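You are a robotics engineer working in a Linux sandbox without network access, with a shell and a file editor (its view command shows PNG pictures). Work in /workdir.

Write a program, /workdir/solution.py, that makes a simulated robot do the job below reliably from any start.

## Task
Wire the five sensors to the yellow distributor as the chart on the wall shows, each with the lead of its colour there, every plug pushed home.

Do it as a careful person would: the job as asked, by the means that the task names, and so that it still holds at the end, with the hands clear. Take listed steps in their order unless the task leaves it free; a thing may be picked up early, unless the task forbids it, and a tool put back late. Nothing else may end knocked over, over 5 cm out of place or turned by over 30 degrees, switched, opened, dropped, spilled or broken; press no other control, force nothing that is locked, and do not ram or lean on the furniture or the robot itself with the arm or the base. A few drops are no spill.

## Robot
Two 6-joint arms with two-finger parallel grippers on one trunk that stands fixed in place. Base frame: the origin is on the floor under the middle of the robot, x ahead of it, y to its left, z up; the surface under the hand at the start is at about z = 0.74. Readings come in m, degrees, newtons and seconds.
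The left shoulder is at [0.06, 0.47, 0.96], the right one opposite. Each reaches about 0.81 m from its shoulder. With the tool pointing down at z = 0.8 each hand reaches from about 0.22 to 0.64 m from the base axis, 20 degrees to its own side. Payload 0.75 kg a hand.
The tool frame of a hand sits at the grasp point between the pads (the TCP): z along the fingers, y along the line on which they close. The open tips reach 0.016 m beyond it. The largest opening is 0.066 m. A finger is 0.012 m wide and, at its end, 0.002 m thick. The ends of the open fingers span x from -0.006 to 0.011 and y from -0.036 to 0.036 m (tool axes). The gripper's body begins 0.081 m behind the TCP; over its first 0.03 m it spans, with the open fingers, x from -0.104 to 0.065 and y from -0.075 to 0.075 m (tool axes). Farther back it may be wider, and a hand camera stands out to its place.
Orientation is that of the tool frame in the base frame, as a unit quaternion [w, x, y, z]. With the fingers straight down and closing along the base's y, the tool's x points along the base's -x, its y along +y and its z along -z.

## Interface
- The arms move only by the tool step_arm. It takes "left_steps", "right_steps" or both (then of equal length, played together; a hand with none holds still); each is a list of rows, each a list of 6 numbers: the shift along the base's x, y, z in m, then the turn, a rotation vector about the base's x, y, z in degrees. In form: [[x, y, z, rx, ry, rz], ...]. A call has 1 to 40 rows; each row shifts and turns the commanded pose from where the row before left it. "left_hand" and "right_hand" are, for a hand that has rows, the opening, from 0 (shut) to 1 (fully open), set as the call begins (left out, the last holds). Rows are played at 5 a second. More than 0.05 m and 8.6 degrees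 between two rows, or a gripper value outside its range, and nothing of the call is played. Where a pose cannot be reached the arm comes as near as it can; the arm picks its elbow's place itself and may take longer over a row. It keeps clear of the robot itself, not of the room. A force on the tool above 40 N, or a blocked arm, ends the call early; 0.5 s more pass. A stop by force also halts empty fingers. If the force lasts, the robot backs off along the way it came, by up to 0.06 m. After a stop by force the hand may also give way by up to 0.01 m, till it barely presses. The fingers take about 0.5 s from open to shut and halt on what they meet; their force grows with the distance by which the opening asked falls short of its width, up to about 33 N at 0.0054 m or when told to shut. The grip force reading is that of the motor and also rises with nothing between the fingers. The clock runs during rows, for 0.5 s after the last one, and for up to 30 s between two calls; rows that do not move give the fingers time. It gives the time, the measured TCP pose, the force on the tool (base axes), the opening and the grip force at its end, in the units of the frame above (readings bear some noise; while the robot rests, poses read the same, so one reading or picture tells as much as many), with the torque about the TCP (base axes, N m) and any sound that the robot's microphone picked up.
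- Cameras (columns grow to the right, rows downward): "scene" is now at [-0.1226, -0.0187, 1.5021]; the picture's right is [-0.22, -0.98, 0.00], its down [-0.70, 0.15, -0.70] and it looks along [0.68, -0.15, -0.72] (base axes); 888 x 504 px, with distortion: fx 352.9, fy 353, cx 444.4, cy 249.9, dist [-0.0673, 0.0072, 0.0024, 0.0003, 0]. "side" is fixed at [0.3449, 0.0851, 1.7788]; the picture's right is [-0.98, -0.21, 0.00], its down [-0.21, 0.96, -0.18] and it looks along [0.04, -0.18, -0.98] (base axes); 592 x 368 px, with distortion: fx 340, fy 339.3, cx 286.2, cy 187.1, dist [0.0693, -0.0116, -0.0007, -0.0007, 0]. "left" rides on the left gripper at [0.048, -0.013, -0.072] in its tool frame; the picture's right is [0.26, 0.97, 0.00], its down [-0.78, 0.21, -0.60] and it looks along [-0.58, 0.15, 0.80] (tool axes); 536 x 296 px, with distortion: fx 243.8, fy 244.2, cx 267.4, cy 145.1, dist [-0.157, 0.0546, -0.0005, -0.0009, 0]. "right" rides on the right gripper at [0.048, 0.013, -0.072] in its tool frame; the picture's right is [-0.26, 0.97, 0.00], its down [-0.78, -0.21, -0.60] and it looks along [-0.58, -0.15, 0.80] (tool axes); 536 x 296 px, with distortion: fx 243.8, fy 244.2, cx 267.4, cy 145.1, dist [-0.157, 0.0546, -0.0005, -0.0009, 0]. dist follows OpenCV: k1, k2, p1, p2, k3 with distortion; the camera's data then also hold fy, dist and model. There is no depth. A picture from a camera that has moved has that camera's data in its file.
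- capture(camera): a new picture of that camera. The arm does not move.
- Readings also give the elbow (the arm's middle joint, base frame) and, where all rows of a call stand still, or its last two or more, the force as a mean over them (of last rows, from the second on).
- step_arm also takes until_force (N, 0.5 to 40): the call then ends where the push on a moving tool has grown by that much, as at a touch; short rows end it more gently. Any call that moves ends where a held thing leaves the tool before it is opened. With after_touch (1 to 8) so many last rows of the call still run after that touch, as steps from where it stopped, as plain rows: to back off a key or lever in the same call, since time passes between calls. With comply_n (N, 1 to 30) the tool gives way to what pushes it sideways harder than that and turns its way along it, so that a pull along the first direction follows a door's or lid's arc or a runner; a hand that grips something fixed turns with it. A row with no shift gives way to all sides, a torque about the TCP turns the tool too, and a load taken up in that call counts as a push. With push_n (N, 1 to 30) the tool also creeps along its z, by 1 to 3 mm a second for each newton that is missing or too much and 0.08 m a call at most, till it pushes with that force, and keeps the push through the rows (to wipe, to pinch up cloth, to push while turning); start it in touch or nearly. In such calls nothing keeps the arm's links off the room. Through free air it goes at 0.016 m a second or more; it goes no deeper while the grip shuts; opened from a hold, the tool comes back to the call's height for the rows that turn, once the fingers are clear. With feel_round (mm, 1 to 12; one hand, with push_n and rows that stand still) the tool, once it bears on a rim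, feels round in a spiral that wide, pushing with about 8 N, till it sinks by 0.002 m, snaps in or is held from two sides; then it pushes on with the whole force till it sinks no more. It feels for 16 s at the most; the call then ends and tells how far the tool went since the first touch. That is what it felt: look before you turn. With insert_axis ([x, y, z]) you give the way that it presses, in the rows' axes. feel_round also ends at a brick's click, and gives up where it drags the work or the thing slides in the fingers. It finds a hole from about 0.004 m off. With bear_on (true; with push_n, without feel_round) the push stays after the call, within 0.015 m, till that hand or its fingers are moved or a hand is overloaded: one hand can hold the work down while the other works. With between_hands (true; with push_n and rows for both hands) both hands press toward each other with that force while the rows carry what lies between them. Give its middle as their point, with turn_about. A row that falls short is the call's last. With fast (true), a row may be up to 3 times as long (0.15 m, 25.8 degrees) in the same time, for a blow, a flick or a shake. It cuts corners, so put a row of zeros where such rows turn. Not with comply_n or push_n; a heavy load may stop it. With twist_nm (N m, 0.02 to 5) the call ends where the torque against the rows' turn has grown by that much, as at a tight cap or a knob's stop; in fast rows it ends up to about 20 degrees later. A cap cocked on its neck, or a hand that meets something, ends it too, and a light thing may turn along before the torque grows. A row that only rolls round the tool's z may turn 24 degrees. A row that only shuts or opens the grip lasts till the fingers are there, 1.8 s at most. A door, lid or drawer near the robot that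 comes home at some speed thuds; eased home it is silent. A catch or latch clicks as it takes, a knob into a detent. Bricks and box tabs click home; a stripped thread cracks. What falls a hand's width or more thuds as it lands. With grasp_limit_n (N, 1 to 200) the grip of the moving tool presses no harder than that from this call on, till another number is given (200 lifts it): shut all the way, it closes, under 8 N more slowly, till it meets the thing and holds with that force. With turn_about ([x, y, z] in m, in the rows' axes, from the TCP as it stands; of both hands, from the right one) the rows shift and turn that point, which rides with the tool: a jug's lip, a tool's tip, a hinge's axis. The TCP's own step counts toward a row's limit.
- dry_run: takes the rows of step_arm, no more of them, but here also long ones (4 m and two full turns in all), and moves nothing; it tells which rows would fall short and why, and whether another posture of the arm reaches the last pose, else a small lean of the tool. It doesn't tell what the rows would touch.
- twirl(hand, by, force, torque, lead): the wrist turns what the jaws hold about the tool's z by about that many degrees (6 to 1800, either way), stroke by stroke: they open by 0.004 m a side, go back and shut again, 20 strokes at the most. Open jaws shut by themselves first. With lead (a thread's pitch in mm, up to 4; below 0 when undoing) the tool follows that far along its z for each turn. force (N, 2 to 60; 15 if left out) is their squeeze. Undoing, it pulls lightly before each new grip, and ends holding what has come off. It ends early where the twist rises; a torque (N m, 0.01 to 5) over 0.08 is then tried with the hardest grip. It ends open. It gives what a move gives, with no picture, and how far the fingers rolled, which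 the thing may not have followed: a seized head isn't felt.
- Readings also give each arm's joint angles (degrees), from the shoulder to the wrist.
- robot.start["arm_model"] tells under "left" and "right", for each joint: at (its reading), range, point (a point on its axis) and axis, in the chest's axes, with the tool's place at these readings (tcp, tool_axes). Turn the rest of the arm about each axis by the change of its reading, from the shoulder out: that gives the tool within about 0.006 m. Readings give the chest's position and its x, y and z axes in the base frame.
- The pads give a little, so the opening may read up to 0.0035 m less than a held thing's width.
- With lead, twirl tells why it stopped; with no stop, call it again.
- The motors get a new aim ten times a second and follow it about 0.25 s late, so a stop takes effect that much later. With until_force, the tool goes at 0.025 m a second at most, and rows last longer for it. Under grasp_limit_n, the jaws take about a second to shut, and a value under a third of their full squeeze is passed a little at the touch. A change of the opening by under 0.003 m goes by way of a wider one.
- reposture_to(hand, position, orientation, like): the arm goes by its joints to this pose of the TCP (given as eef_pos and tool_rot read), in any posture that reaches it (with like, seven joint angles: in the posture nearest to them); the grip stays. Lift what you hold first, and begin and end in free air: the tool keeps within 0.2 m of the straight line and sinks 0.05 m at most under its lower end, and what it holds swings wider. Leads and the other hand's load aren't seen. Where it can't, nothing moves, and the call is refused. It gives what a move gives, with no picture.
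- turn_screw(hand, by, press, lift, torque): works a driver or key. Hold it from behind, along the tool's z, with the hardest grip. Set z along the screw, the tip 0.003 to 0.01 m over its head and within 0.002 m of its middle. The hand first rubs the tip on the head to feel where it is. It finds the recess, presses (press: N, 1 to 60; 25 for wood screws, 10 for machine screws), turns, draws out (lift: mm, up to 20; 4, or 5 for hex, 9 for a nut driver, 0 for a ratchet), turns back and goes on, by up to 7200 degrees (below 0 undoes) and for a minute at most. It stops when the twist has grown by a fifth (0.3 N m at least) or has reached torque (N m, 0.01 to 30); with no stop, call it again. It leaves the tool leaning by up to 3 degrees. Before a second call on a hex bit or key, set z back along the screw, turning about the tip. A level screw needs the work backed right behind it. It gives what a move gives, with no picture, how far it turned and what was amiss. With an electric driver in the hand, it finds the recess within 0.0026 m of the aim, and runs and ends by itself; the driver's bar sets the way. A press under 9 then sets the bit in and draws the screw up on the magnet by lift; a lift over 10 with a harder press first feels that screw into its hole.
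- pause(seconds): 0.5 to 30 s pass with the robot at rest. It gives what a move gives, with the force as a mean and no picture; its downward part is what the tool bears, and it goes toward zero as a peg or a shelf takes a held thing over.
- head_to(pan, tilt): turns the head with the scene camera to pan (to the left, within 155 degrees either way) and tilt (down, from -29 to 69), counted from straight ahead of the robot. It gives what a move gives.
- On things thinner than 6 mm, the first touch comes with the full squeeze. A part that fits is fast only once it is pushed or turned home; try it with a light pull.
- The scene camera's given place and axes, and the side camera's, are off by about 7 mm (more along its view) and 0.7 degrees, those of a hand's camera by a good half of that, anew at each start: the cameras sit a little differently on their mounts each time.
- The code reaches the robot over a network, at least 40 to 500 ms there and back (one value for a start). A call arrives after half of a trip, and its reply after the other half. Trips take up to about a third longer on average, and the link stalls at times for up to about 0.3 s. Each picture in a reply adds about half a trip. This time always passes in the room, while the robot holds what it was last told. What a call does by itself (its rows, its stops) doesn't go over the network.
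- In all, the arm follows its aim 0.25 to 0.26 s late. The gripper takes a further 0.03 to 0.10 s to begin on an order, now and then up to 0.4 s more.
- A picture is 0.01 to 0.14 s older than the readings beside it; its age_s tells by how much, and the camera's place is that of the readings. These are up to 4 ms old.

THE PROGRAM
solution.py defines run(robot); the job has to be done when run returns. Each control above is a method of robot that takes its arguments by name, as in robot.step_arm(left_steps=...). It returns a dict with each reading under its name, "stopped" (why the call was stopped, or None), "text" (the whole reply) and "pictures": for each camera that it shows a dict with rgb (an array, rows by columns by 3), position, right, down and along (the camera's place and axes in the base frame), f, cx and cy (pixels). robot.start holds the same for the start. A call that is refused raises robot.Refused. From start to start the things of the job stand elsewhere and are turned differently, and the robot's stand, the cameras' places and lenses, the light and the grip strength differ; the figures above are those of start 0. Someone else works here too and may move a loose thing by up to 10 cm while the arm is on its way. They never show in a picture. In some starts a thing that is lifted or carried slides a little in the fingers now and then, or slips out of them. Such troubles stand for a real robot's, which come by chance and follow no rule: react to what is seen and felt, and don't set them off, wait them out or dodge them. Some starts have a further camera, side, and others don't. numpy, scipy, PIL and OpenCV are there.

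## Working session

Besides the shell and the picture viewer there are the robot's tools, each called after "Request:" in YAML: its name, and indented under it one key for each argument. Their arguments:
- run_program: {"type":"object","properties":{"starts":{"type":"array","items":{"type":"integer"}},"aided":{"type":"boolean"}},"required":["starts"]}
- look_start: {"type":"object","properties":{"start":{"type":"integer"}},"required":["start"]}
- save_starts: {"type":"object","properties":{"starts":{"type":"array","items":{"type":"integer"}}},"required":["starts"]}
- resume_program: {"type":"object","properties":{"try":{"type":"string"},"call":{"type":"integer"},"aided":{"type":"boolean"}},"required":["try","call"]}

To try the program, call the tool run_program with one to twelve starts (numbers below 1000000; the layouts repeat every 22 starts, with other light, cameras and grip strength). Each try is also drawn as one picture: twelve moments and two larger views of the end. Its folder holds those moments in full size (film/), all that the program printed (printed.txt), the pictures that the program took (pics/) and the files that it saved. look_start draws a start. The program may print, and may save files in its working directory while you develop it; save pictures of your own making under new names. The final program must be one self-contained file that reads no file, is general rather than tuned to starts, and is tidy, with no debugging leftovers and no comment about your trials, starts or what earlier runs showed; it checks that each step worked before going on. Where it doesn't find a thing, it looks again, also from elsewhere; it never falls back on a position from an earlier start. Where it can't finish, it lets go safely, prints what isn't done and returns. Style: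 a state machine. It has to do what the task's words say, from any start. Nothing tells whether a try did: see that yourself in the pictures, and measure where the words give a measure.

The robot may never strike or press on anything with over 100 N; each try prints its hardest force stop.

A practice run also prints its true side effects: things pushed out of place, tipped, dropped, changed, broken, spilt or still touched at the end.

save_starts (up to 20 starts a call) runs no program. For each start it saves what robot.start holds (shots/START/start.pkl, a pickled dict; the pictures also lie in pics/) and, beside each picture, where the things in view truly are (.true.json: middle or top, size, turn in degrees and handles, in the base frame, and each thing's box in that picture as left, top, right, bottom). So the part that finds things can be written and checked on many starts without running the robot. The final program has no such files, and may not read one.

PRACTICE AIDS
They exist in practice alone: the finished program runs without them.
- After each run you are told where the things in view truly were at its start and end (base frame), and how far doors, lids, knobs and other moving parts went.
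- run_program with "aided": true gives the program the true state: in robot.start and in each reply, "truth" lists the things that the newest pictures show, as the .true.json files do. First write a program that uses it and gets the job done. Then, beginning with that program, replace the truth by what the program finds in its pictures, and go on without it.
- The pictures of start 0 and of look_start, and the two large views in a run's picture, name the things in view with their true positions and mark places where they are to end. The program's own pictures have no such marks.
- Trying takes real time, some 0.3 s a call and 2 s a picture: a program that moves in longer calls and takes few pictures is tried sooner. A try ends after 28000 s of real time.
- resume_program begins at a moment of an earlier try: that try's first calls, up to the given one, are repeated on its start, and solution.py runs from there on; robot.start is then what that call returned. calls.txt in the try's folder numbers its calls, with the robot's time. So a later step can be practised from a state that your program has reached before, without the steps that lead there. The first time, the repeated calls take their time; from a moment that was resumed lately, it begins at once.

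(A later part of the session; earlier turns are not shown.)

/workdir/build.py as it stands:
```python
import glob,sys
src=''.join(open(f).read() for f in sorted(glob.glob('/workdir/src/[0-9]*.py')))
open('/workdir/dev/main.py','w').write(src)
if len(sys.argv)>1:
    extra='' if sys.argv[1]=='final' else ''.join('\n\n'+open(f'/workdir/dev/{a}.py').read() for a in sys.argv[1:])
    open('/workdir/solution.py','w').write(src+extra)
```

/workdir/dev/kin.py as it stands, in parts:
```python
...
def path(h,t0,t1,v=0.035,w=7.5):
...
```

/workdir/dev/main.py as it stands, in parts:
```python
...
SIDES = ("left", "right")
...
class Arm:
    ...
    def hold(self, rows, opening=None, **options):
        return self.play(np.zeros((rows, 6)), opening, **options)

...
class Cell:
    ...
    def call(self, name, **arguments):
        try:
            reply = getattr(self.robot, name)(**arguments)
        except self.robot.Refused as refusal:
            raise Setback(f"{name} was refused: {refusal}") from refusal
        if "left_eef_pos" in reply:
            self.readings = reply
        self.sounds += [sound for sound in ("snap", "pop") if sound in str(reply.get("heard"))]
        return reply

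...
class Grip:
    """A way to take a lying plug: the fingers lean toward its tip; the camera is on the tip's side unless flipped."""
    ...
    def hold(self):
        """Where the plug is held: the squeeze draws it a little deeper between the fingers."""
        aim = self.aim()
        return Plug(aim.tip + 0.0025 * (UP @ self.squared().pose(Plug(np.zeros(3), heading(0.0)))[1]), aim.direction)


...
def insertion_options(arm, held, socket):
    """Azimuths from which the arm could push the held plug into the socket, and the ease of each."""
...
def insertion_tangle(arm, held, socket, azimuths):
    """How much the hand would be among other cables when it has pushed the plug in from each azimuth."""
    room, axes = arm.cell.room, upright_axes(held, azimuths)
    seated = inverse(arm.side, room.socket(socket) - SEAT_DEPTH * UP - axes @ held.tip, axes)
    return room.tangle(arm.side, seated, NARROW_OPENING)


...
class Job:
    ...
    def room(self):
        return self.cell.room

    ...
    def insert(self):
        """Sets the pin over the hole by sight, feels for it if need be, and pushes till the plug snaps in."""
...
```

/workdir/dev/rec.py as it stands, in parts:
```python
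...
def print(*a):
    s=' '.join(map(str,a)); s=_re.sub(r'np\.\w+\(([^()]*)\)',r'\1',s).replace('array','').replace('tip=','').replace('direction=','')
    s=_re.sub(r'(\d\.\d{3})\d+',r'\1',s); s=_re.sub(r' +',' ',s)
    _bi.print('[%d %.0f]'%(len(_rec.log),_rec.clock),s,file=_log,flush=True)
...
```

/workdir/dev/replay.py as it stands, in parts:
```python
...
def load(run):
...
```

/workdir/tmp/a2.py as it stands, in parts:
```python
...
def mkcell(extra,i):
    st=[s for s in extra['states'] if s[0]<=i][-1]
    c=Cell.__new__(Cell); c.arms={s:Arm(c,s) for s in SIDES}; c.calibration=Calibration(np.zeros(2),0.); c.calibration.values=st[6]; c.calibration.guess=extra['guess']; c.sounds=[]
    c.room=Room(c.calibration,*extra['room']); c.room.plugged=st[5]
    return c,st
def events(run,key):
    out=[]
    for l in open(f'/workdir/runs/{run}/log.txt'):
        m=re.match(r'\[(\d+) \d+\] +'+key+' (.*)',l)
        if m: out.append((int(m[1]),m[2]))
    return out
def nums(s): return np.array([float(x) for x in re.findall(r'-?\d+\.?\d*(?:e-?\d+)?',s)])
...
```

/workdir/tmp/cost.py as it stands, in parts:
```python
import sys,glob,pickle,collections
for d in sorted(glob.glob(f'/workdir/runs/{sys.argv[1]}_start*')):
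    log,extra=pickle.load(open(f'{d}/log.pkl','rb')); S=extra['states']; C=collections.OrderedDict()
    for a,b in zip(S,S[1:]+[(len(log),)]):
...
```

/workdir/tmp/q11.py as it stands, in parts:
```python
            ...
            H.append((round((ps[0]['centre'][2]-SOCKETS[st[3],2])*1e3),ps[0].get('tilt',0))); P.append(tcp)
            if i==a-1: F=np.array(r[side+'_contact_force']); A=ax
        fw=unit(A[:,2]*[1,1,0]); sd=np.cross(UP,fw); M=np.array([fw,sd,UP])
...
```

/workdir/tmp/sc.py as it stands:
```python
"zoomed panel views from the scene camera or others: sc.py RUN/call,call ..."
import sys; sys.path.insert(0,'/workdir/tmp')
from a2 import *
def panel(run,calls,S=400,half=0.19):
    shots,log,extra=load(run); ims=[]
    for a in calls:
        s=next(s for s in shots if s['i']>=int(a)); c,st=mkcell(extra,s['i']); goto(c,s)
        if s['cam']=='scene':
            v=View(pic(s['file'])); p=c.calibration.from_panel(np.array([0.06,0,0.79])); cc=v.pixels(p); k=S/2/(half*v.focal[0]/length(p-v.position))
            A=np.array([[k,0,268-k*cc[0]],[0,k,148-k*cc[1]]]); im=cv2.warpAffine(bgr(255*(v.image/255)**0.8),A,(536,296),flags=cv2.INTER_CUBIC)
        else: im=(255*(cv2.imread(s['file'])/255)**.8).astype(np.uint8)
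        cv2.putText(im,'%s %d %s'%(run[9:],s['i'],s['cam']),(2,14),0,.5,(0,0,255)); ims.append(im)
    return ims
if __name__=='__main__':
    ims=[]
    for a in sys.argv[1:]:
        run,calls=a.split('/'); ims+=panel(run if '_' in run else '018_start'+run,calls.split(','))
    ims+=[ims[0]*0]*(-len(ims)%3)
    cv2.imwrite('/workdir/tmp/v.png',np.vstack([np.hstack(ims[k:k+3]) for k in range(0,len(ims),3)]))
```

```bash
cd /workdir && export OMP_NUM_THREADS=1 && python build.py && cat > tmp/r1.py <<'E'
import sys; sys.path.insert(0,'/workdir/tmp')
from a2 import *
np.set_printoptions(linewidth=250,precision=2,suppress=True)
for run,i in (('023_start22',452),('023_start23',300),('023_start29',330),('023_start19',330),('023_start25',330)):
    shots,log,extra=load(run); c,st=mkcell(extra,i)
    c.room.plugged={7:'blue',0:'blue',9:'grey',1:'grey',6:'yellow'}
    print(run,c.calibration.values[:4])
    for side in SIDES:
        arm=c.arms[side]; held=Grip(arm).hold()
        az,ease=insertion_options(arm,held,2)
        t=insertion_tangle(arm,held,2,az)
        print(side,' '.join('%d:%.2f/%.2f'%(np.degrees(a).round(),e,x) for a,e,x in list(zip(az,ease,t))[::2] if e>-0.3))
E
python tmp/r1.py; python tmp/sc.py 023_start22/391,478,485,488,492,590
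```

```text
023_start22 [ 0.38 -0.1  -0.   -0.02]
left -90:-0.16/0.36 -80:-0.16/0.40 -20:-0.04/0.49
right -20:-0.09/0.50 -10:0.00/0.49 0:0.54/0.44 10:0.71/0.41 20:0.27/0.38 30:-0.21/0.35 60:0.11/0.24 70:0.55/0.19 80:1.00/0.13 90:0.91/0.08 100:-0.19/0.06
023_start23 [ 0.32 -0.09  0.    0.  ]
left -100:-0.13/0.31 -90:0.15/0.35 -80:-0.13/0.40 -20:-0.07/0.49 -10:0.22/0.45 0:-0.11/0.46
right -20:-0.07/0.50 -10:-0.08/0.49 0:0.50/0.45 10:0.71/0.41 20:0.50/0.38 30:0.05/0.35 60:-0.08/0.25 70:0.37/0.20 80:0.79/0.14 90:1.00/0.09 100:0.63/0.06
023_start29 [ 0.37 -0.04 -0.    0.  ]
left -100:-0.13/0.31 -90:0.15/0.35 -80:-0.13/0.40 -20:-0.07/0.49 -10:0.22/0.45 0:0.22/0.46 10:-0.16/0.44
right -20:-0.07/0.50 -10:-0.08/0.49 0:0.50/0.45 10:0.71/0.41 20:0.48/0.38 30:-0.00/0.35 60:-0.13/0.25 70:0.36/0.20 80:0.86/0.14 90:0.69/0.09 100:0.47/0.06
023_start19 [ 0.37  0.01 -0.    0.01]
left -100:-0.14/0.31 -90:0.14/0.35 -80:-0.12/0.40 -20:-0.08/0.49 -10:0.21/0.45 0:0.49/0.46 10:0.46/0.44 20:0.16/0.40
right -10:-0.26/0.49 0:0.16/0.45 10:0.42/0.41 20:0.61/0.39 30:0.23/0.35 40:-0.28/0.33 60:-0.23/0.25 70:0.28/0.20 80:0.59/0.14 90:0.40/0.09 100:0.13/0.06
023_start25 [ 0.42 -0.14 -0.   -0.  ]
left 
right -20:-0.07/0.50 -10:-0.07/0.49 0:0.51/0.45 10:0.44/0.41 20:-0.01/0.38 50:-0.09/0.30 60:0.37/0.25 70:0.84/0.20 80:0.88/0.14 90:0.68/0.09 100:0.44/0.06 110:-0.23/0.04
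```

View /workdir/tmp/v.png

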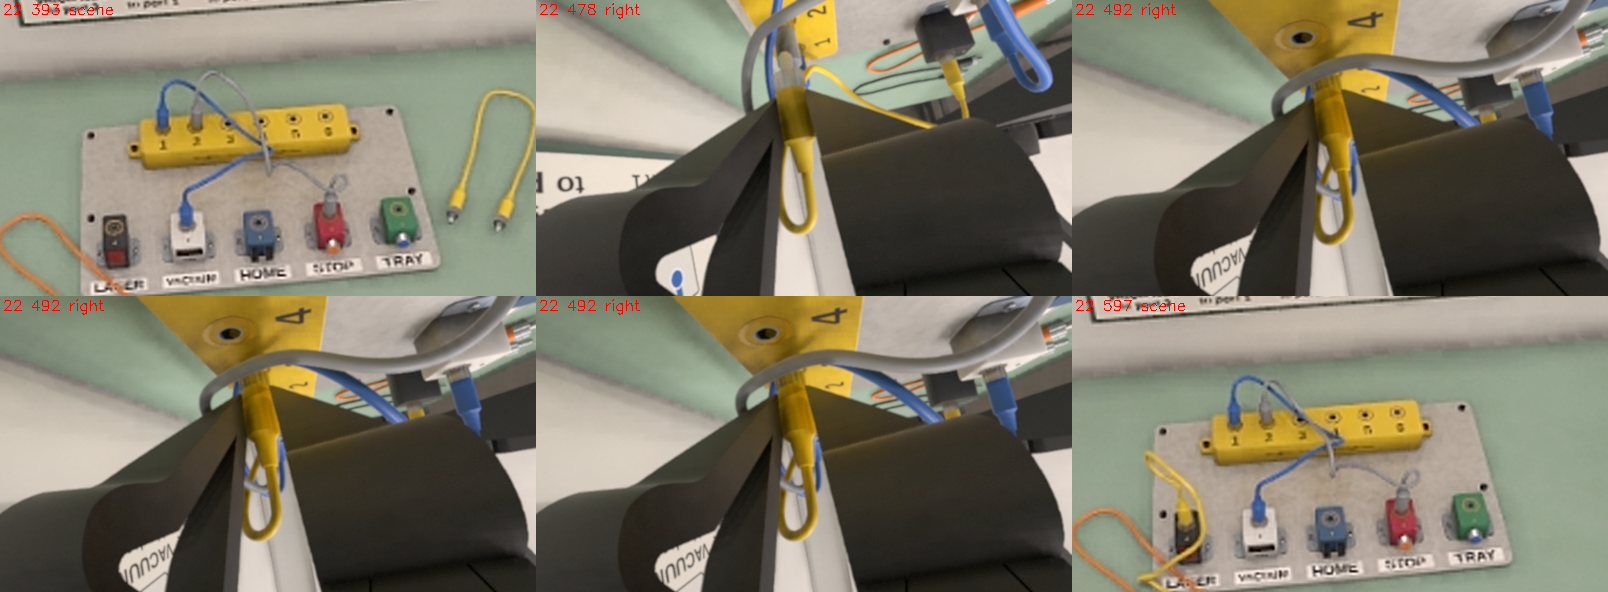

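```bash
cd /workdir && awk -F'[][ ]' '$2>=476 && $2<=520' runs/023_start22/log.txt | cut -c1-220; ls runs/023_start22/pics | awk '{printf "%s ",$0}' | cut -c1-3000 | tr ' ' '\n' | grep -v json | sed -n 1,5p
```

```text
[476 890] reseated [20.452 -0.067 26.892] [ 0.721 -0.005 0.693] 1.486 0.022 30.2
[476 890] == carry yellow 2 
[476 890] carry 90.0 0.897 0.089 [-36.418 -17.018 18.78 75.177 -48.941 -79.445]
[477 897] == insert yellow 2 
[478 897] hover [21.088 0.504 26.951] [0.766 0.012 0.643] 1.494 90.0
[482 902] low look [0. 0. 0.] [] [-0.818 -0.1 0.527] 1.303
[484 905] low look [0. 0. 0.] [] [-0.293 0.197 -0.495] 1.324
[488 913]  depth [ 0.448 -0.145 -2.71 ] [-1.5, -1.2, 0.4]
[489 931]  > the right went: [-0.000, 0.000, -0.005]
[489 931]  depth [-0.59 0.536 -7.687] [8.2, 10.2, 6.2]
[490 933]  depth [-0.752 0.015 -8.037] [-0.9, 3.0, 17.5]
[491 934] == brush yellow 2 
[492 934] hover [11.424 4.316 19.373] [0.107 0.026 0.994] 1.119 90.0
[492 934] == reseat yellow 2 
[492 934] reseat at Plug(([0.327, 0.191, 0.746]), ([0.5 , 0.866, 0. ]), score=-1.336)
[496 949] eased 0.011 5.2
[502 958] slide -0.346 1.326
[503 961] width 0.010
[504 961] reseated [19.906 -0.638 29.568] [ 0.605 -0.015 0.796] 1.380 0.022 29.8
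[504 961] == carry yellow 2 
[504 961] carry 90.0 0.916 0.109 [-39.002 -17.844 15.829 66.325 30.705 66.576]
[505 970] == insert yellow 2 
[506 970] hover [20.893 -0.313 33.215] [ 0.672 -0.011 0.74 ] 1.419 90.0
[508 973] low look [ 1.166 -0.23 -0.542] [7] [ 4.406 1.524 -9.039] 1.284
[512 979] low look [0. 0. 0.] [] [ 0.964 -0.928 -2.411] 1.305
[515 985]  depth [0.422 0.834 1.418] [-1.3, 0.3, -0.1]
[516 1003]  > the right went: [-0.000, -0.010, -0.010] | stopped in row 3 (right): it sank and bears again, or is held from two sides
[516 1003]  depth [ 0.39 -9.15 -9.164] [-4.9, -2.2, 1.3]
[516 1003]  depth [ 0.39 -9.15 -9.164] [-4.9, -2.2, 1.3]
[517 1004] == brush yellow 2 
[518 1004] hover [39.966 3.94 20.34 ] [ 0.722 -0.01 0.692] 1.513 90.0
000_left.png
000_right.png
000_scene.png
000_side.png
005_scene.png
```

```bash
cd /workdir && export OMP_NUM_THREADS=1 && cat > tmp/r2.py <<'E'
import sys; sys.path.insert(0,'/workdir/tmp')
from a2 import *
run=sys.argv[1]; a,b=int(sys.argv[2]),int(sys.argv[3])
shots,log,extra=load(run); ims=[]
for s in shots:
    if a<=s['i']<=b:
        im=(255*(cv2.imread(s['file'])/255)**.8).astype(np.uint8); im=cv2.resize(im,(536,296)); cv2.putText(im,'%d %s'%(s['i'],s['cam']),(2,14),0,.5,(0,0,255)); ims.append(im)
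ims=ims[:12]
ims+=[ims[0]*0]*(-len(ims)%3)
cv2.imwrite('/workdir/tmp/v.png',np.vstack([np.hstack(ims[k:k+3]) for k in range(0,len(ims),3)]))
E
python tmp/r2.py 023_start22 478 519
```

```text
(no output)
```

View /workdir/tmp/v.png

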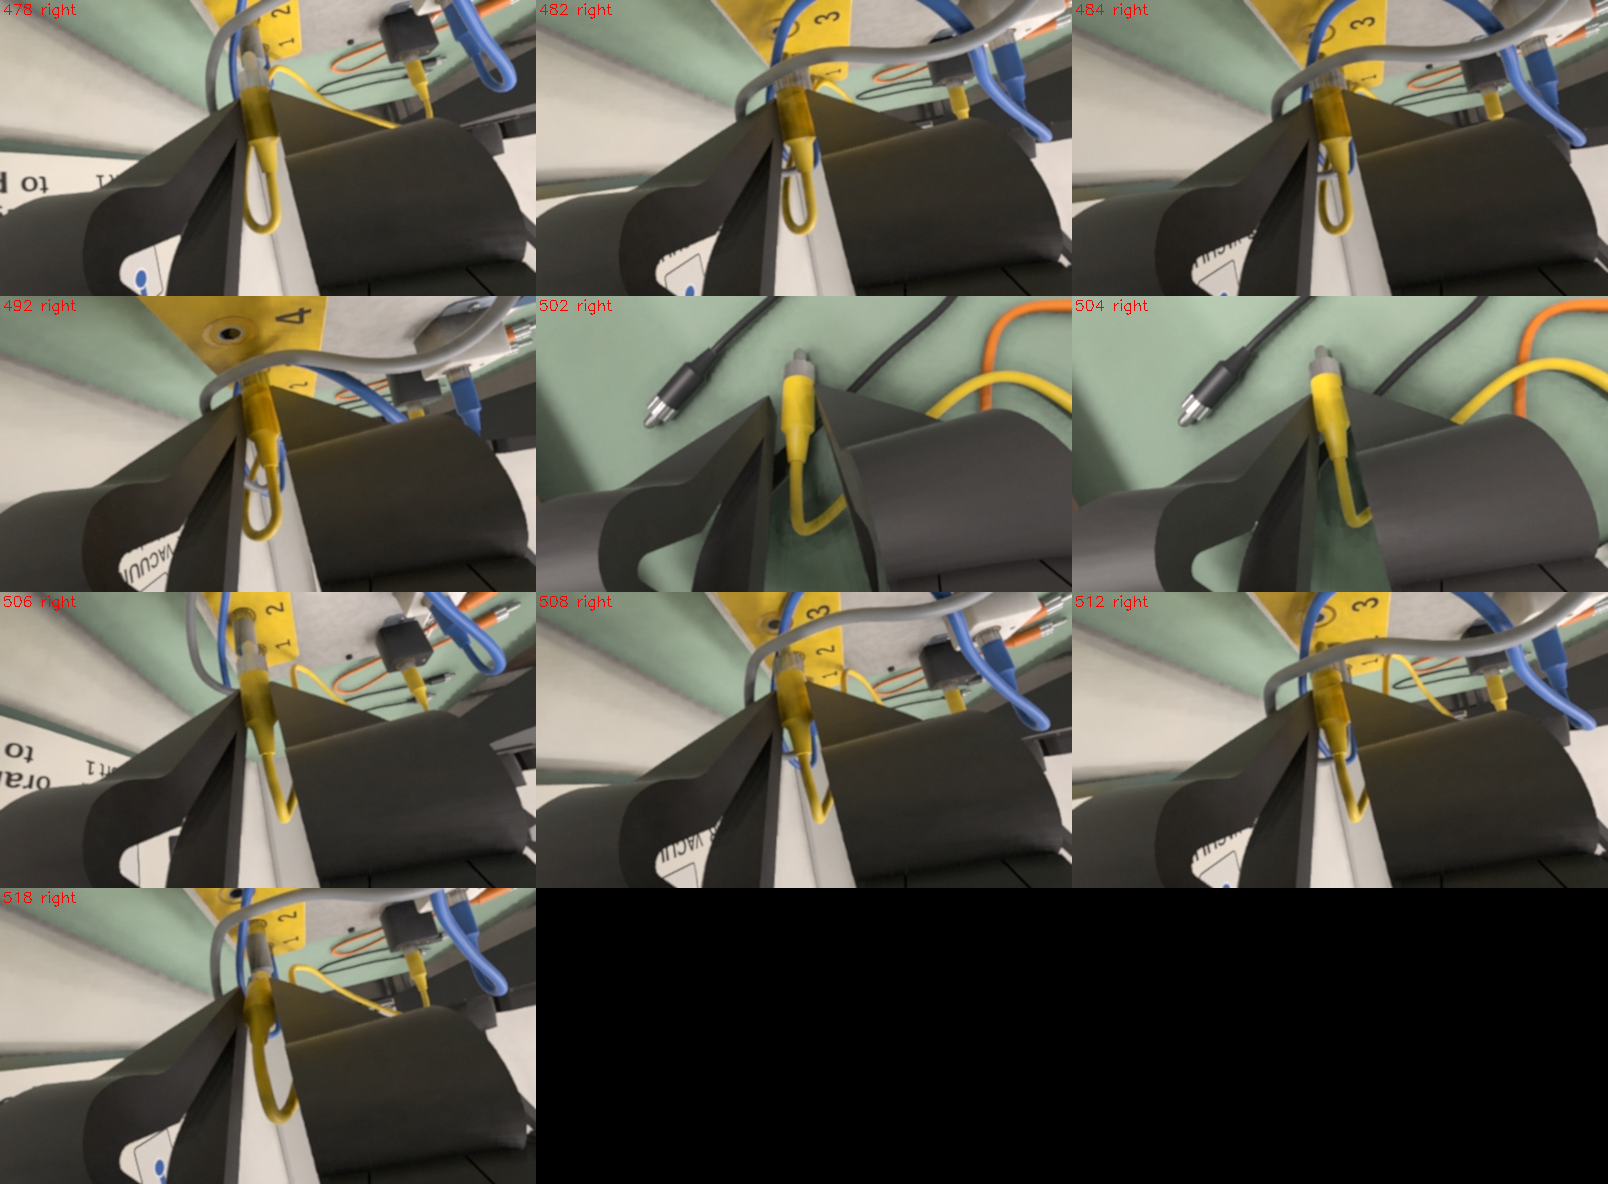

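```bash
cd /workdir && export OMP_NUM_THREADS=1 && cat > tmp/r3.py <<'E'
import sys,glob; sys.path.insert(0,'/workdir/tmp')
from a2 import *
n=0;ok=0
for d in sorted(glob.glob(f'/workdir/runs/{sys.argv[1]}_start*')):
    run=d.split('/')[-1]
    log,extra=pickle.load(open(f'{d}/log.pkl','rb')); S=extra.get('states',[])
    sl=events(run,'slide'); rs=events(run,'reseated'); at=events(run,'reseat at'); tk=events(run,'take')
    for k,(a,b) in enumerate(zip(S,S[1:])):
        if a[1]!='reseat': continue
        n+=1; good=b[1]=='carry'; ok+=good
        A=[nums(e[1]) for e in at if a[0]<=e[0]<=a[0]]
        sli=[(e[0],)+tuple(nums(e[1]).round(1)) for e in sl if a[0]<e[0]<=b[0]]
        R=[nums(e[1]) for e in rs if a[0]<e[0]<=b[0]]
        T=[e for e in tk if e[0]<=a[0]][-1][1].split('Plug')[0]
        if good and len(sli)==1 and len(sys.argv)<3: continue
        r=R[0] if R else None
        print(run[9:],a[0],a[2][:3],a[3],'A' if a[4] else '-',S[k-1][1][:4],T.replace('  ',' ')[:26] if S[k-1][1]=='take' else '',A and (A[0][:2].tolist(),int(np.degrees(np.arctan2(A[0][4],A[0][3])))),' '.join('%d:%.0f/%.1f'%s for s in sli),'' if r is None else 'tilt %d out %d s %.1f'%(np.degrees(np.arcsin(r[3])),r[7]*1e3,r[6]),'OK' if good else 'FAIL')
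print(n,ok)
E
python tmp/r3.py 023 | sed 's/np.float64//g'
```

```text
17 130 blu 7 - inse  ([0.426, 0.154], 30) 141:-32/1.3 144:-12/1.1 147:-6/1.0 tilt 40 out 18 s 0.9 OK
17 329 yel 2 A inse  ([0.504, 0.034], 15) 337:11/1.1 341:2/1.1 tilt 32 out 23 s 1.2 OK
17 447 ora 4 A take right [5.157 0. ] False  ([0.249, -0.371], -105) 454:-18/0.8 458:-26/1.4 462:0/1.4 tilt 47 out 24 s 1.4 OK
17 518 bla 10 - take right [5.157 0. ] False  ([0.409, 0.049], 15) 526:11/1.3 530:0/1.3 tilt 48 out 26 s 1.2 OK
17 562 bla 5 A take right [25.21 0. ] False  ([0.42, -0.507], -90) 570:-17/1.3 574:-3/1.3 tilt 44 out 22 s 1.4 OK
19 289 yel 2 A take right [5.157 0. ] False  ([0.249, 0.102], 105) 297:-5/1.4 300:-5/1.4 304:-5/1.4 tilt 36 out 17 s 1.5 OK
19 397 ora 4 A brus  ([0.249, 0.042], 105) 406:-2/1.0 tilt 27 out 14 s 1.3 FAIL
19 423 ora 4 A take right [5.157 0. ] False  ([0.249, 0.147], 105) 434:-19/0.7 438:-19/0.7 441:-19/0.7  FAIL
19 460 ora 4 A take left [25.21 0. ] False  ([0.249, 0.192], 105) 471:-18/0.8 475:-21/0.8 479:-20/0.8  FAIL
19 575 ora 4 A inse  ([0.249, 0.057], 105) 584:-5/1.2 587:-6/1.2 590:-10/1.3 tilt 38 out 10 s 1.4 FAIL
19 674 bla 5 A take right [5.157 0. ] False  ([0.231, -0.213], -164) 681:10/1.4 684:10/1.4 687:9/1.5 tilt 56 out 40 s 1.6 FAIL
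21 192 gre 1 A take right [25.21 0. ] False  ([0.437, -0.317], -45) 199:8/1.0 202:8/1.0 205:9/0.9 tilt 48 out 39 s 0.8 FAIL
21 222 gre 1 A take right [25.21 0. ] False  ([0.249, -0.263], -105) 229:24/1.3 232:24/1.2 235:24/1.5 tilt 46 out 25 s 1.1 OK
21 306 yel 2 A take right [5.157 0. ] False  ([0.264, 0.159], 105) 313:-7/1.5 317:-7/1.6 320:-7/1.6 tilt 45 out 17 s 1.5 OK
21 398 yel 2 A inse  ([0.228, 0.052], 120) 407:-7/1.1 411:-7/1.3 414:-9/1.4 tilt 33 out 13 s 1.6 FAIL
21 457 yel 2 A take right [5.157 0. ] False  ([0.228, 0.157], 120) 468:8/1.7 472:8/1.6 476:12/1.6 tilt 48 out 37 s 1.4 FAIL
21 524 yel 2 A take right [ 5.157 -14.324] Fal ([0.228, 0.097], 120) 532:-4/1.3 tilt 64 out 24 s 1.6 FAIL
21 565 yel 2 A take right [ 5.157 -14.324] Fal ([0.3, 0.205], 90) 576:1/1.5 tilt 59 out 26 s 1.5 FAIL
21 599 yel 2 A inse  ([0.249, -0.128], -105) 610:-17/1.3 614:-15/1.5 618:-12/1.4 tilt 49 out 15 s 1.4 FAIL
21 759 ora 4 A take right [5.157 0. ] False  ([0.228, -0.201], -120) 766:5/1.4 769:4/1.4 tilt 46 out 27 s 1.3 OK
21 902 yel 6 - take right [ 5.157 27.502] Fals ([0.451, -0.468], -74) 910:5/1.2 914:1/1.2 tilt 45 out 25 s 1.2 OK
21 1001 yel 2 A take right [ 5.157 -27.502] Fal ([0.264, 0.159], 105) 1009:-2/1.0  FAIL
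21 1043 yel 2 A take right [ 25.21 -27.502] Fal ([0.3, 0.205], 90) 1052:-6/1.1 1055:-7/1.1 1059:-7/1.1 tilt 19 out 15 s 1.4 FAIL
21 1160 yel 2 A take right [25.21 14.324] False ([0.279, 0.174], 105) 1172:-16/1.3 1175:-3/1.3 tilt 28 out 18 s 1.4 FAIL
21 1218 yel 2 A inse  ([0.264, 0.159], 105) 1226:-10/1.1 1230:-7/1.1 1233:-5/1.1 tilt 18 out 20 s 1.4 FAIL
21 1278 yel 2 A take right [25.21 0. ] False  ([0.228, -0.126], -120) 1285:-20/1.2 1289:-27/1.3 1293:-22/1.4 tilt 6 out -2 s 1.3 FAIL
21 1311 yel 2 A take right [5.157 0. ] False  ([0.285, -0.159], -90) 1319:-12/1.0 1323:-10/1.0 1327:-5/1.0 tilt 25 out 24 s 1.2 FAIL
21 1347 yel 2 A inse  ([0.342, 0.187], 59) 1359:5/1.5 1362:-0/1.5 tilt 45 out 24 s 1.4 OK
22 189 gre 1 A take right [5.157 0. ] False  ([0.264, -0.319], -105) 196:-23/1.1 200:-21/1.1 204:-15/1.1 tilt 36 out 13 s 0.9 FAIL
22 223 gre 1 A take right [5.157 0. ] False  ([0.313, -0.342], -135) 231:-5/0.9 234:-6/0.9 237:-15/0.9  FAIL
22 272 gre 1 A take right [ 5.157 27.502] Fals ([0.264, -0.334], -105) 279:-19/1.0 283:-17/1.0 287:-17/1.2 tilt 17 out 8 s 1.0 FAIL
22 342 gre 1 A take right [25.21 0. ] False  ([0.264, -0.046], 105) 350:6/1.1 353:6/1.1 356:6/1.1 tilt 29 out 28 s 1.1 FAIL
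22 431 yel 2 A take right [ 5.157 -27.502] Fal ([0.264, 0.149], 105) 440:19/1.4 444:-26/1.5 447:-12/1.3 tilt 33 out 18 s 1.4 OK
22 462 yel 2 A inse  ([0.285, -0.154], -90) 470:-6/1.5 474:-2/1.5 tilt 46 out 22 s 1.5 OK
22 528 yel 2 A brus  ([0.264, 0.134], 105) 540:20/1.3 545:9/1.0 549:-1/1.0  FAIL
22 749 yel 2 A take right [5.157 0. ] False  ([0.228, -0.136], -120) 760:-16/1.3 764:-24/1.3 768:-24/1.3 tilt -5 out 2 s 1.3 FAIL
22 896 yel 2 A brus  ([0.279, -0.154], -105) 903:-7/1.0 907:-8/0.9 911:-7/0.9 tilt -19 out 5 s 0.9 FAIL
22 1045 yel 2 A brus  ([0.264, 0.074], 105) 1054:3/1.2 tilt 28 out 21 s 1.3 FAIL
22 1143 ora 4 A take right [5.157 0. ] False  ([0.243, -0.124], 120) 1150:10/1.5 1153:10/1.5 1156:9/1.4 tilt 48 out 35 s 1.5 FAIL
23 324 yel 2 A inse  ([0.462, 0.217], 59) 332:-14/1.0 336:-0/1.0 tilt 23 out 20 s 1.2 FAIL
23 352 yel 2 A inse  ([0.219, 0.223], 149) 360:-26/1.0 364:-19/1.0 368:-8/0.9  FAIL
23 415 yel 2 A take left [25.21 0. ] False  ([0.375, 0.235], 90) 422:-6/1.1 426:-3/1.1 tilt 29 out 18 s 1.2 FAIL
23 471 yel 2 A brus  ([0.309, 0.264], 105) 478:-13/1.4 482:-12/1.2 486:-16/1.1 tilt 22 out 7 s 1.1 FAIL
23 735 ora 8 A take right [5.157 0. ] False  ([0.339, -0.312], -149) 742:-19/1.3 746:-22/1.3 750:-23/1.2  FAIL
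23 776 ora 8 A take right [25.21 0. ] False  ([0.32, -0.284], 180) 783:-5/1.3 787:-6/1.4 791:-6/1.4 tilt 34 out 16 s 1.6 FAIL
23 808 ora 8 A take right [5.157 0. ] False  ([0.497, -0.347], -45) 815:-7/1.1 818:-7/1.0 821:-8/1.0 tilt 30 out 14 s 1.2 FAIL
23 860 ora 8 A take right [ 5.157 -27.502] Fal ([0.343, -0.347], -135) 867:-34/1.0 871:-16/1.2 875:6/1.2 tilt 28 out 18 s 1.4 FAIL
23 892 ora 8 A take right [ 25.21 -14.324] Fal ([0.343, -0.347], -135) 900:-32/1.2 904:-21/1.2 908:7/1.3 tilt 30 out 19 s 1.4 OK
23 1177 bla 5 A take right [25.21 0. ] False  ([0.298, -0.392], -135) 1184:5/1.5 1187:5/1.4 1190:5/1.4 tilt 45 out 34 s 1.4 FAIL
23 1210 bla 5 A take right [5.157 0. ] False  ([0.462, -0.351], -59) 1220:-5/1.3 1223:-5/1.3 1226:-4/1.3 tilt 49 out 20 s 1.3 OK
25 202 gre 1 A take right [5.157 0. ] False  ([0.432, -0.392], -59) 209:-13/0.9 212:-13/0.9 215:-13/0.9 tilt 28 out 11 s 0.9 FAIL
25 232 gre 1 A take right [ 5.157 -14.324] Fal ([0.36, -0.41], -90) 242:-19/1.1 246:-6/1.2 249:0/1.2 tilt 44 out 24 s 1.1 OK
25 310 yel 2 A take right [5.157 0. ] False  ([0.238, 0.037], 135) 317:-7/1.6 320:-6/1.5 323:-5/1.5 tilt 46 out 21 s 1.5 OK
25 380 ora 4 - take right [5.157 0. ] False  ([0.233, -0.227], -120) 388:26/1.3 392:7/1.8 395:6/1.7 tilt 50 out 33 s 1.7 OK
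25 406 ora 4 - inse  ([0.328, -0.563], -135) 414:5/1.3 417:-0/1.3 tilt 45 out 23 s 1.3 OK
25 564 bla 10 - take right [5.157 0. ] False  ([0.233, -0.227], -120) 571:14/1.6 574:2/1.6 tilt 49 out 27 s 1.5 OK
25 619 bla 5 A inse  ([0.291, -0.407], -164) 626:24/0.6 629:23/0.6 632:28/0.7  FAIL
29 121 blu 0 A inse  ([0.249, -0.113], -105)   FAIL
29 338 gre 9 A take left [5.157 0. ] False  ([0.564, 0.187], 15) 346:7/1.1 349:6/1.1 352:6/1.2 tilt 48 out 35 s 1.2 FAIL
29 429 yel 2 A take right [5.157 0. ] False  ([0.249, 0.084], 105) 437:6/1.4 440:6/1.4 444:7/1.3 tilt 48 out 35 s 1.4 FAIL
29 499 ora 8 - take left [5.157 0. ] False  ([0.259, 0.234], 105) 507:-21/1.3 511:-10/1.3 515:-2/1.3 tilt 43 out 23 s 1.2 OK
29 548 ora 4 A take right [5.157 0. ] False  ([0.249, -0.188], -105) 557:-7/1.1 561:-0/1.2 tilt 46 out 23 s 1.2 OK
29 631 bla 5 A take right [5.157 0. ] False  ([0.264, -0.297], -149) 638:24/1.1 641:19/1.0 644:19/1.0  FAIL
33 330 gre 1 A take left [25.21 0. ] False  ([0.249, -0.088], -105) 338:6/1.5 341:7/1.3 344:7/1.3 tilt 47 out 35 s 1.4 FAIL
33 371 gre 1 A take right [5.157 0. ] False  ([0.249, 0.019], 105) 379:5/1.4 382:5/1.3 385:5/1.3 tilt 47 out 33 s 1.4 OK
33 391 gre 1 A inse  ([0.245, -0.244], 180) 398:10/1.4 401:9/1.4 404:8/1.4 tilt 48 out 38 s 1.4 FAIL
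33 422 gre 1 A take right [25.21 14.324] False ([0.249, -0.208], -105) 429:6/1.3 432:9/1.1 435:9/1.1 tilt 47 out 37 s 1.2 FAIL
33 486 gre 1 A take right [25.21 0. ] False  ([0.223, -0.107], 135) 493:5/1.4 496:6/1.3 499:6/1.4 tilt 48 out 36 s 1.4 FAIL
33 671 blu 0 A take left [5.157 0. ] False  ([0.377, 0.223], 45) 681:6/1.1 684:6/1.1 687:6/1.0 tilt 20 out 5 s 0.9 FAIL
33 920 bla 5 A take right [ 5.157 27.502] Fals ([0.283, -0.337], -135) 927:6/1.4 930:3/1.5 tilt 48 out 27 s 1.4 OK
34 173 gre 1 A take right [5.157 0. ] False  ([0.238, -0.271], -135) 180:5/1.2 183:2/1.2 tilt 48 out 27 s 1.2 OK
34 240 yel 2 A take right [5.157 0. ] False  ([0.258, 0.082], 120) 251:-22/1.4 254:-10/1.4 257:-6/1.4 tilt 47 out 20 s 1.3 OK
34 391 bla 10 - take right [ 25.21 -14.324] Fal ([0.259, -0.232], -105) 399:11/1.4 402:10/1.4 405:5/1.5 tilt 49 out 27 s 1.5 OK
34 436 bla 5 A take right [25.21 0. ] False  ([0.516, -0.427], -74) 446:10/1.3 449:5/1.3 452:4/1.3 tilt 48 out 30 s 1.2 OK
38 240 yel 2 A take right [5.157 0. ] False  ([0.264, 0.083], 105) 248:4/1.4 251:5/1.5 254:4/1.5 tilt 47 out 30 s 1.6 OK
38 344 ora 8 A take right [ 5.157 14.324] Fals ([0.542, -0.228], -45) 352:4/1.0 355:4/1.0 358:5/1.0 tilt 47 out 31 s 1.0 OK
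38 475 bla 5 A take right [ 5.157 27.502] Fals ([0.306, -0.264], -74) 482:9/1.4 485:6/1.3 488:4/1.4 tilt 51 out 30 s 1.3 OK
40 327 ora 4 A take right [5.157 0. ] False  ([0.249, 0.082], 105) 335:-26/1.3 338:-22/1.5 341:-19/1.5 tilt 46 out 5 s 1.5 FAIL
40 358 ora 4 A take right [25.21 0. ] False  ([0.228, 0.124], 120) 365:-14/1.7 368:-13/1.7 371:-14/1.7 tilt 45 out 9 s 1.7 FAIL
129 81
```

```bash
cd /workdir && export OMP_NUM_THREADS=1 && cat > tmp/r4.py <<'E'
import sys,glob; sys.path.insert(0,'/workdir/tmp')
from a2 import *
np.set_printoptions(linewidth=250,precision=1,suppress=True)
ims=[]
for a in sys.argv[1:]:
    run,calls=a.split('/'); run='023_start'+run if '_' not in run else run
    shots,log,extra=load(run); by={s['i']:s for s in shots}
    calls=[int(x) for x in calls.split(',')]; side=by[calls[0]]['cam']
    p0=None
    for i in range(calls[0]-3,calls[-1]+1):
        n,k,r=log[i-1]
        if 'left_eef_pos' not in r: continue
        p=np.array(r[side+'_eef_pos'])*1e3
        if p0 is None: p0=p
        cmd=np.array(k.get(side+'_steps',[[0]*6])).sum(0)[:3]*1e3
        print(run[9:],i,n[:4],'cmd',cmd,'pos',p-p0,'w %.1f'%(r[side+'_width']*1e3),'F',r[side+'_contact_force'],(r.get('stopped') or '')[:20])
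    for i in calls:
        im=(255*(cv2.imread(by[i]['file'])/255)**.8).astype(np.uint8); cv2.putText(im,'%s %d'%(run[9:],i),(2,14),0,.5,(0,0,255)); ims.append(im[:,68:468])
ims+=[ims[0]*0]*(-len(ims)%4)
cv2.imwrite('/workdir/tmp/v.png',np.vstack([np.hstack(ims[k:k+4]) for k in range(0,len(ims),4)]))
E
python tmp/r4.py 21/313,317,320 33/398,401,404 40/365,368,371 22/1150,1153,1156
```

```text
21 310 step cmd [  0.   0. -34.] pos [0. 0. 0.] w 11.2 F [2.7, 1.9, -2.6] stopped in row 7 (ri
21 311 step cmd [  0.   0. -12.] pos [0.3 1.1 0.7] w 11.2 F [0.3, -1.3, -0.1] stopped in row 4 (ri
21 312 step cmd [0. 0. 0.] pos [0.9 1.  0.5] w 16.1 F [3.5, 2.5, -0.4] 
21 314 step cmd [ 1.7 -6.3  2.9] pos [-1.1 -3.5 -1.4] w 16.1 F [4.6, 11.4, -4.4] 
21 315 step cmd [  0.   0. -12.] pos [ 0.  -1.9 -0.2] w 16.1 F [-1.6, -1.7, 3.4] 
21 316 step cmd [  0.   0. -12.] pos [ 0.1 -2.  -1.2] w 16.2 F [-1.3, -0.8, 2.3] stopped in row 3 (ri
21 318 step cmd [ 1.7 -6.6  2.9] pos [-1.9 -5.6 -1.2] w 16.1 F [4.7, 10.6, -4.6] 
21 319 step cmd [  0.   0. -12.] pos [-1.  -4.7 -1.1] w 16.2 F [-1.1, -2.7, 0.4] stopped in row 4 (ri
33 395 step cmd [  0.   0. -34.] pos [0. 0. 0.] w 11.4 F [1.5, 1.4, -0.9] stopped in row 7 (ri
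33 396 step cmd [  0.   0. -12.] pos [0.1 0.1 0. ] w 11.4 F [2.1, 1.9, 1.1] stopped in row 3 (ri
33 397 step cmd [0. 0. 0.] pos [ 1.1 -0.1 -0.6] w 15.6 F [-1.1, 1.5, 0.5] 
33 399 step cmd [-10.4  -0.    3.1] pos [-7.3 -1.7 -0.5] w 15.7 F [6.5, 3.6, -5.4] 
33 400 step cmd [  0.   0. -12.] pos [-6.  -0.6 -1.7] w 15.7 F [0.0, -0.4, 0.1] stopped in row 4 (ri
33 402 step cmd [-8.8  0.1  3. ] pos [-15.   -1.6  -1.7] w 15.7 F [5.2, 4.3, -5.0] 
33 403 step cmd [  0.   0. -12.] pos [-15.   -1.6  -1.9] w 15.7 F [-0.9, -1.6, 1.1] stopped in row 3 (ri
40 362 step cmd [  0.   0. -34.] pos [0. 0. 0.] w 11.6 F [0.4, 1.0, -1.3] stopped in row 9 (ri
40 363 step cmd [  0.   0. -12.] pos [0.  0.2 0. ] w 11.6 F [-0.2, -0.4, -0.1] stopped in row 4 (ri
40 364 step cmd [0. 0. 0.] pos [0.8 0.  0.1] w 16.1 F [3.3, 4.0, -1.9] 
40 366 step cmd [  7.2 -12.6   2.9] pos [-0.2 -9.4  0. ] w 16.2 F [4.4, 9.8, -3.5] 
40 367 step cmd [  0.   0. -12.] pos [ 4.2 -9.5  0. ] w 16.1 F [-0.7, -1.0, 0.2] stopped in row 4 (ri
40 369 step cmd [  6.7 -11.3   2.8] pos [ -0.4 -14.4   0.4] w 16.1 F [2.9, 13.4, -3.3] 
40 370 step cmd [  0.   0. -12.] pos [  0.3 -13.4   1. ] w 16.1 F [0.8, 1.8, -0.1] stopped in row 4 (ri
22 1147 step cmd [  0.   0. -34.] pos [0. 0. 0.] w 11.7 F [-0.8, 0.9, 0.3] stopped in row 8 (ri
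22 1148 step cmd [  0.   0. -12.] pos [0.2 0.4 0. ] w 11.6 F [-0.2, 0.4, 0.5] stopped in row 3 (ri
22 1149 step cmd [0. 0. 0.] pos [ 0.5  0.9 -0.1] w 15.5 F [2.7, 1.6, 1.0] 
22 1151 step cmd [-5.1  8.9  3.1] pos [-5.8  6.9  0.2] w 15.6 F [0.7, -0.6, -3.7] 
22 1152 step cmd [  0.   0. -12.] pos [-5.5  7.9  0.2] w 15.6 F [-0.6, -0.5, 0.2] stopped in row 4 (ri
22 1154 step cmd [-4.9  8.5  3. ] pos [-12.   13.8   0.2] w 15.6 F [-1.8, -2.5, -1.6] 
22 1155 step cmd [  0.   0. -12.] pos [-10.6  15.9   0. ] w 15.6 F [0.4, -0.3, -0.4] stopped in row 4 (ri
```

View /workdir/tmp/v.png

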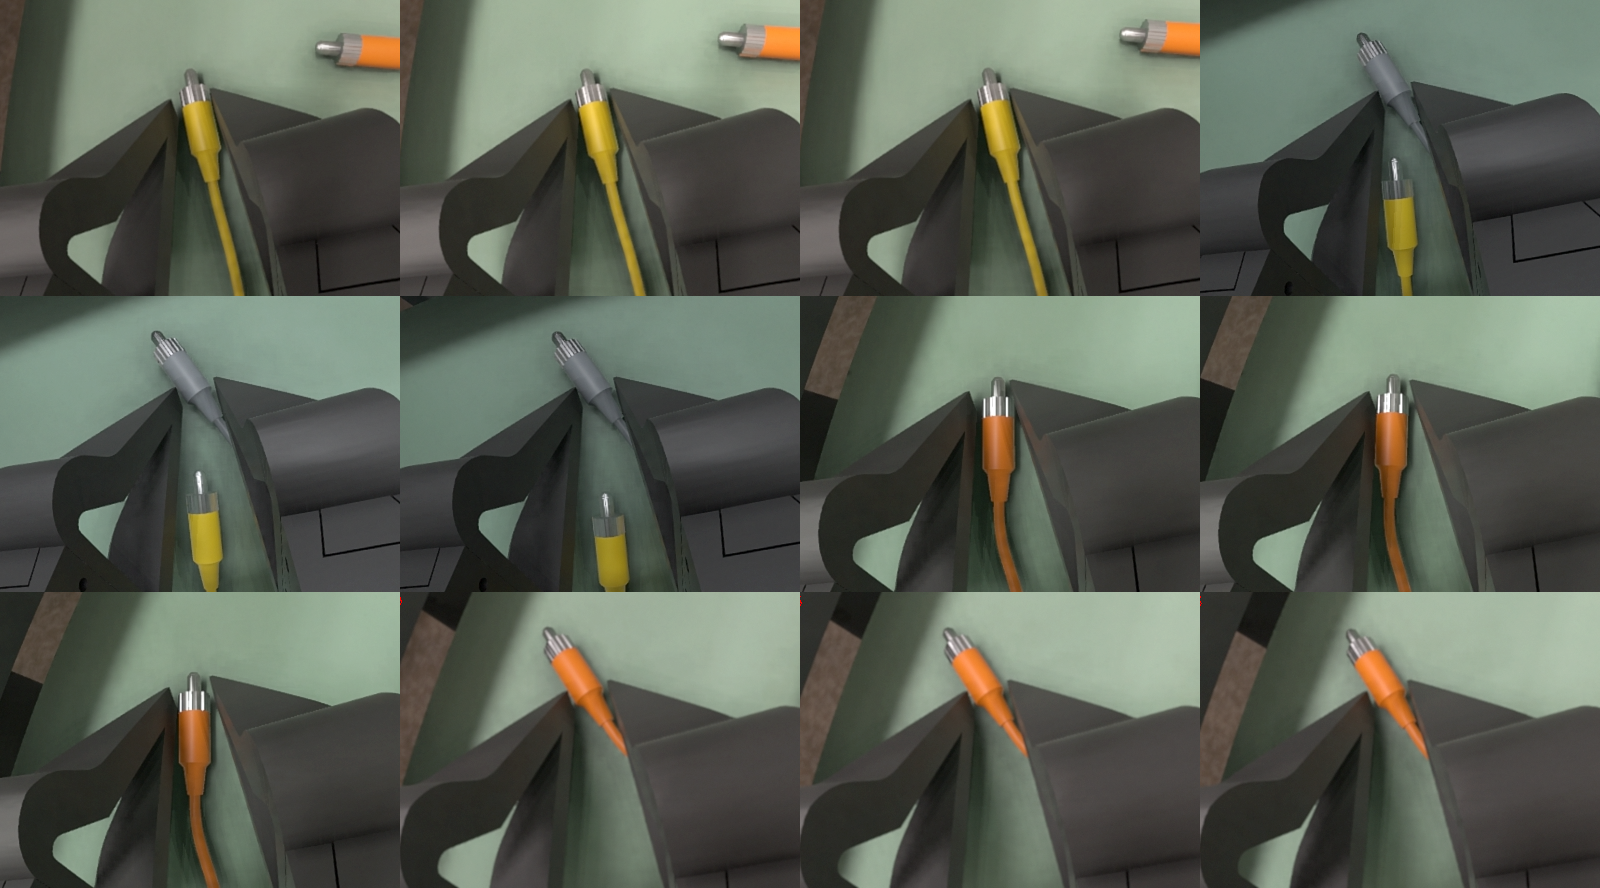

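```bash
cd /workdir && for v in 1 2 3 4 5; do echo "--- v$v"; grep -h -A16 "def reseat(" tmp/src_v$v/*.py | head -22; grep -h -A12 "^def lay_flat\|^def grip_anew" tmp/src_v$v/*.py | head -30; done | cut -c1-150 | head -170
```

```text
--- v1
--- v2
    def reseat(self):
        """Lays the plug down with the hand at a slant, lets it fall flat between the fingers and grips it again."""
        place = self.planner.reseating_place(self.arm, self.arm.joints(), self.anchor, self.other_end)
        if place is None:
            raise Setback(f"there is no place to grip the {self.colour} plug anew")
        print("reseat at", place)
        self.grip = Grip(self.arm)
        self.planner.setbacks += 1
        lower_onto(self.grip, place, 0.82 if length(place.tip - self.arm.pose()[0]) < 0.1 else 0.9)
        self.arm.holding = False
        self.arm.hold(3, opening=CAGE_OPENING)
        self.held = shut_on_plug(self.grip, self.colour, place)
        return self.carry

    def hand_on(self):
        """Leaves the plug where the other arm, or another grip, can take it."""
        place = self.planner.handing_place(self.grip, self.arm.joints(), self.anchor, self.socket)
--- v3
    def reseat(self):
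        """Turns the plug in the fingers to the slanted hold by laying it flat with the hand at that slant."""
        place = self.planner.reseating_place(self.arm, self.arm.joints(), self.anchor, self.other_end)
        if place is None:
            raise Setback(f"there is no place to turn the {self.colour} plug in the fingers")
        print("reseat at", place)
        self.grip = Grip(self.arm)
        self.planner.setbacks += 1
        lay_flat(self.grip, place, 0.82 if length(place.tip - self.arm.pose()[0]) < 0.1 else 0.9)
        self.arm.hold(4, grasp_limit_n=FULL_GRIP)
        self.held = held_plug(self.arm, self.arm.look(), self.grip.hold())
        print("reseated", self.held.tip * 1e3, self.held.direction, self.held.score, stands_out(self.held), self.arm.read("gripper_force"))
        if self.fits_socket():
            return self.carry
        let_go(self.arm, 0.04 * UP)
        self.setbacks[self.colour] += 1
        return self.search_from([place.at(GRIP_STATION)])
def lay_flat(grip, place, floor):
    """Takes the held plug to a place on the table and sets it down with an eased grip, in which it turns flat."""
    tcp, axes = grip.pose(place)
    grip.arm.travel(grip.joints(place, 0.04), floor=floor, stride=0.025)
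    grip.arm.settle(tcp + 0.02 * UP, axes, 0.005)
    grip.arm.hold(2, grasp_limit_n=EASED_GRIP)
    print("eased", grip.arm.read("width"), grip.arm.read("gripper_force"))
    grip.arm.touch_down(0.034)


def trail(arm, start, goal):
    """Lifts a loose lead so that it hangs from the start posture, sets its free plug down and goes on to the goal."""
    tcp, axes, _ = forward(arm.side, start)
--- v4
    def reseat(self):
        """Turns the plug in the fingers to the slanted hold by laying it flat with the hand at that slant."""
        place = self.planner.reseating_place(self.arm, self.arm.joints(), self.anchor, self.other_end)
        if place is None:
            raise Setback(f"there is no place to turn the {self.colour} plug in the fingers")
        print("reseat at", place)
        self.grip = Grip(self.arm)
        self.planner.setbacks += 1
        lay_flat(self.grip, place, 0.82 if length(place.tip - self.arm.pose()[0]) < 0.1 else 0.9)
        for loosen in (False, True):
            if loosen:
                self.arm.hold(3, opening=0.016)
            self.arm.hold(4, opening=0.0, grasp_limit_n=FULL_GRIP)
            self.held = held_plug(self.arm, self.arm.look(), self.grip.hold())
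            print("reseated", self.held.tip * 1e3, self.held.direction, self.held.score, stands_out(self.held), self.arm.read("gripper_force"))
            if self.fits_socket() and (loosen or self.held.direction[0] < np.sin(MOST_TILT - 0.07)):
                return self.carry
def lay_flat(grip, place, floor):
    """Takes the held plug to a place on the table and sets it down with an eased grip, in which it turns flat."""
    tcp, axes = grip.pose(place)
    grip.arm.travel(grip.joints(place, 0.04), floor=floor, stride=0.025)
    grip.arm.settle(tcp + 0.02 * UP, axes, 0.005)
    grip.arm.hold(2, grasp_limit_n=EASED_GRIP)
    print("eased", grip.arm.read("width"), grip.arm.read("gripper_force"))
    grip.arm.touch_down(0.034)


def trail(arm, start, goal):
    """Lifts a loose lead so that it hangs from the start posture, sets its free plug down and goes on to the goal."""
    tcp, axes, _ = forward(arm.side, start)
--- v5
    def reseat(self):
        """Changes to the slanted hold: lays the plug flat with the hand at that slant, loosens the grip and shuts it."""
        place = self.planner.reseating_place(self.arm, self.arm.joints(), self.anchor, self.other_end)
        if place is None:
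            raise Setback(f"there is no place to turn the {self.colour} plug in the fingers")
        print("reseat at", place)
        self.grip = Grip(self.arm)
        self.planner.use(place)
        lay_flat(self.grip, place, 0.82 if length(place.tip - self.arm.pose()[0]) < 0.1 else 0.9)
        self.arm.holding = False
        self.arm.hold(3, opening=0.016)
        self.arm.hold(4, opening=0.0, grasp_limit_n=FULL_GRIP)
        self.arm.holding = 0.009 < self.arm.read("width") < 0.013
        if self.arm.holding:
            self.held = held_plug(self.arm, self.arm.look(), self.grip.hold())
            print("reseated", self.held.tip * 1e3, self.held.direction, self.held.score, stands_out(self.held), self.arm.read("gripper_force"))
            if self.fits_socket():
def lay_flat(grip, place, floor):
    """Takes the held plug to a place on the table and sets it down with an eased grip, in which it turns flat."""
    tcp, axes = grip.pose(place)
    grip.arm.travel(grip.joints(place, 0.04), floor=floor, stride=0.025)
    grip.arm.settle(tcp + 0.02 * UP, axes, 0.005)
    grip.arm.hold(2, grasp_limit_n=EASED_GRIP)
    print("eased", grip.arm.read("width"), grip.arm.read("gripper_force"))
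    grip.arm.touch_down(0.034, tcp[2] + 0.001)


def trail(arm, start, goal):
    """Lifts a loose lead so that it hangs from the start posture, sets its free plug down and goes on to the goal."""
    tcp, axes, _ = forward(arm.side, start)
```

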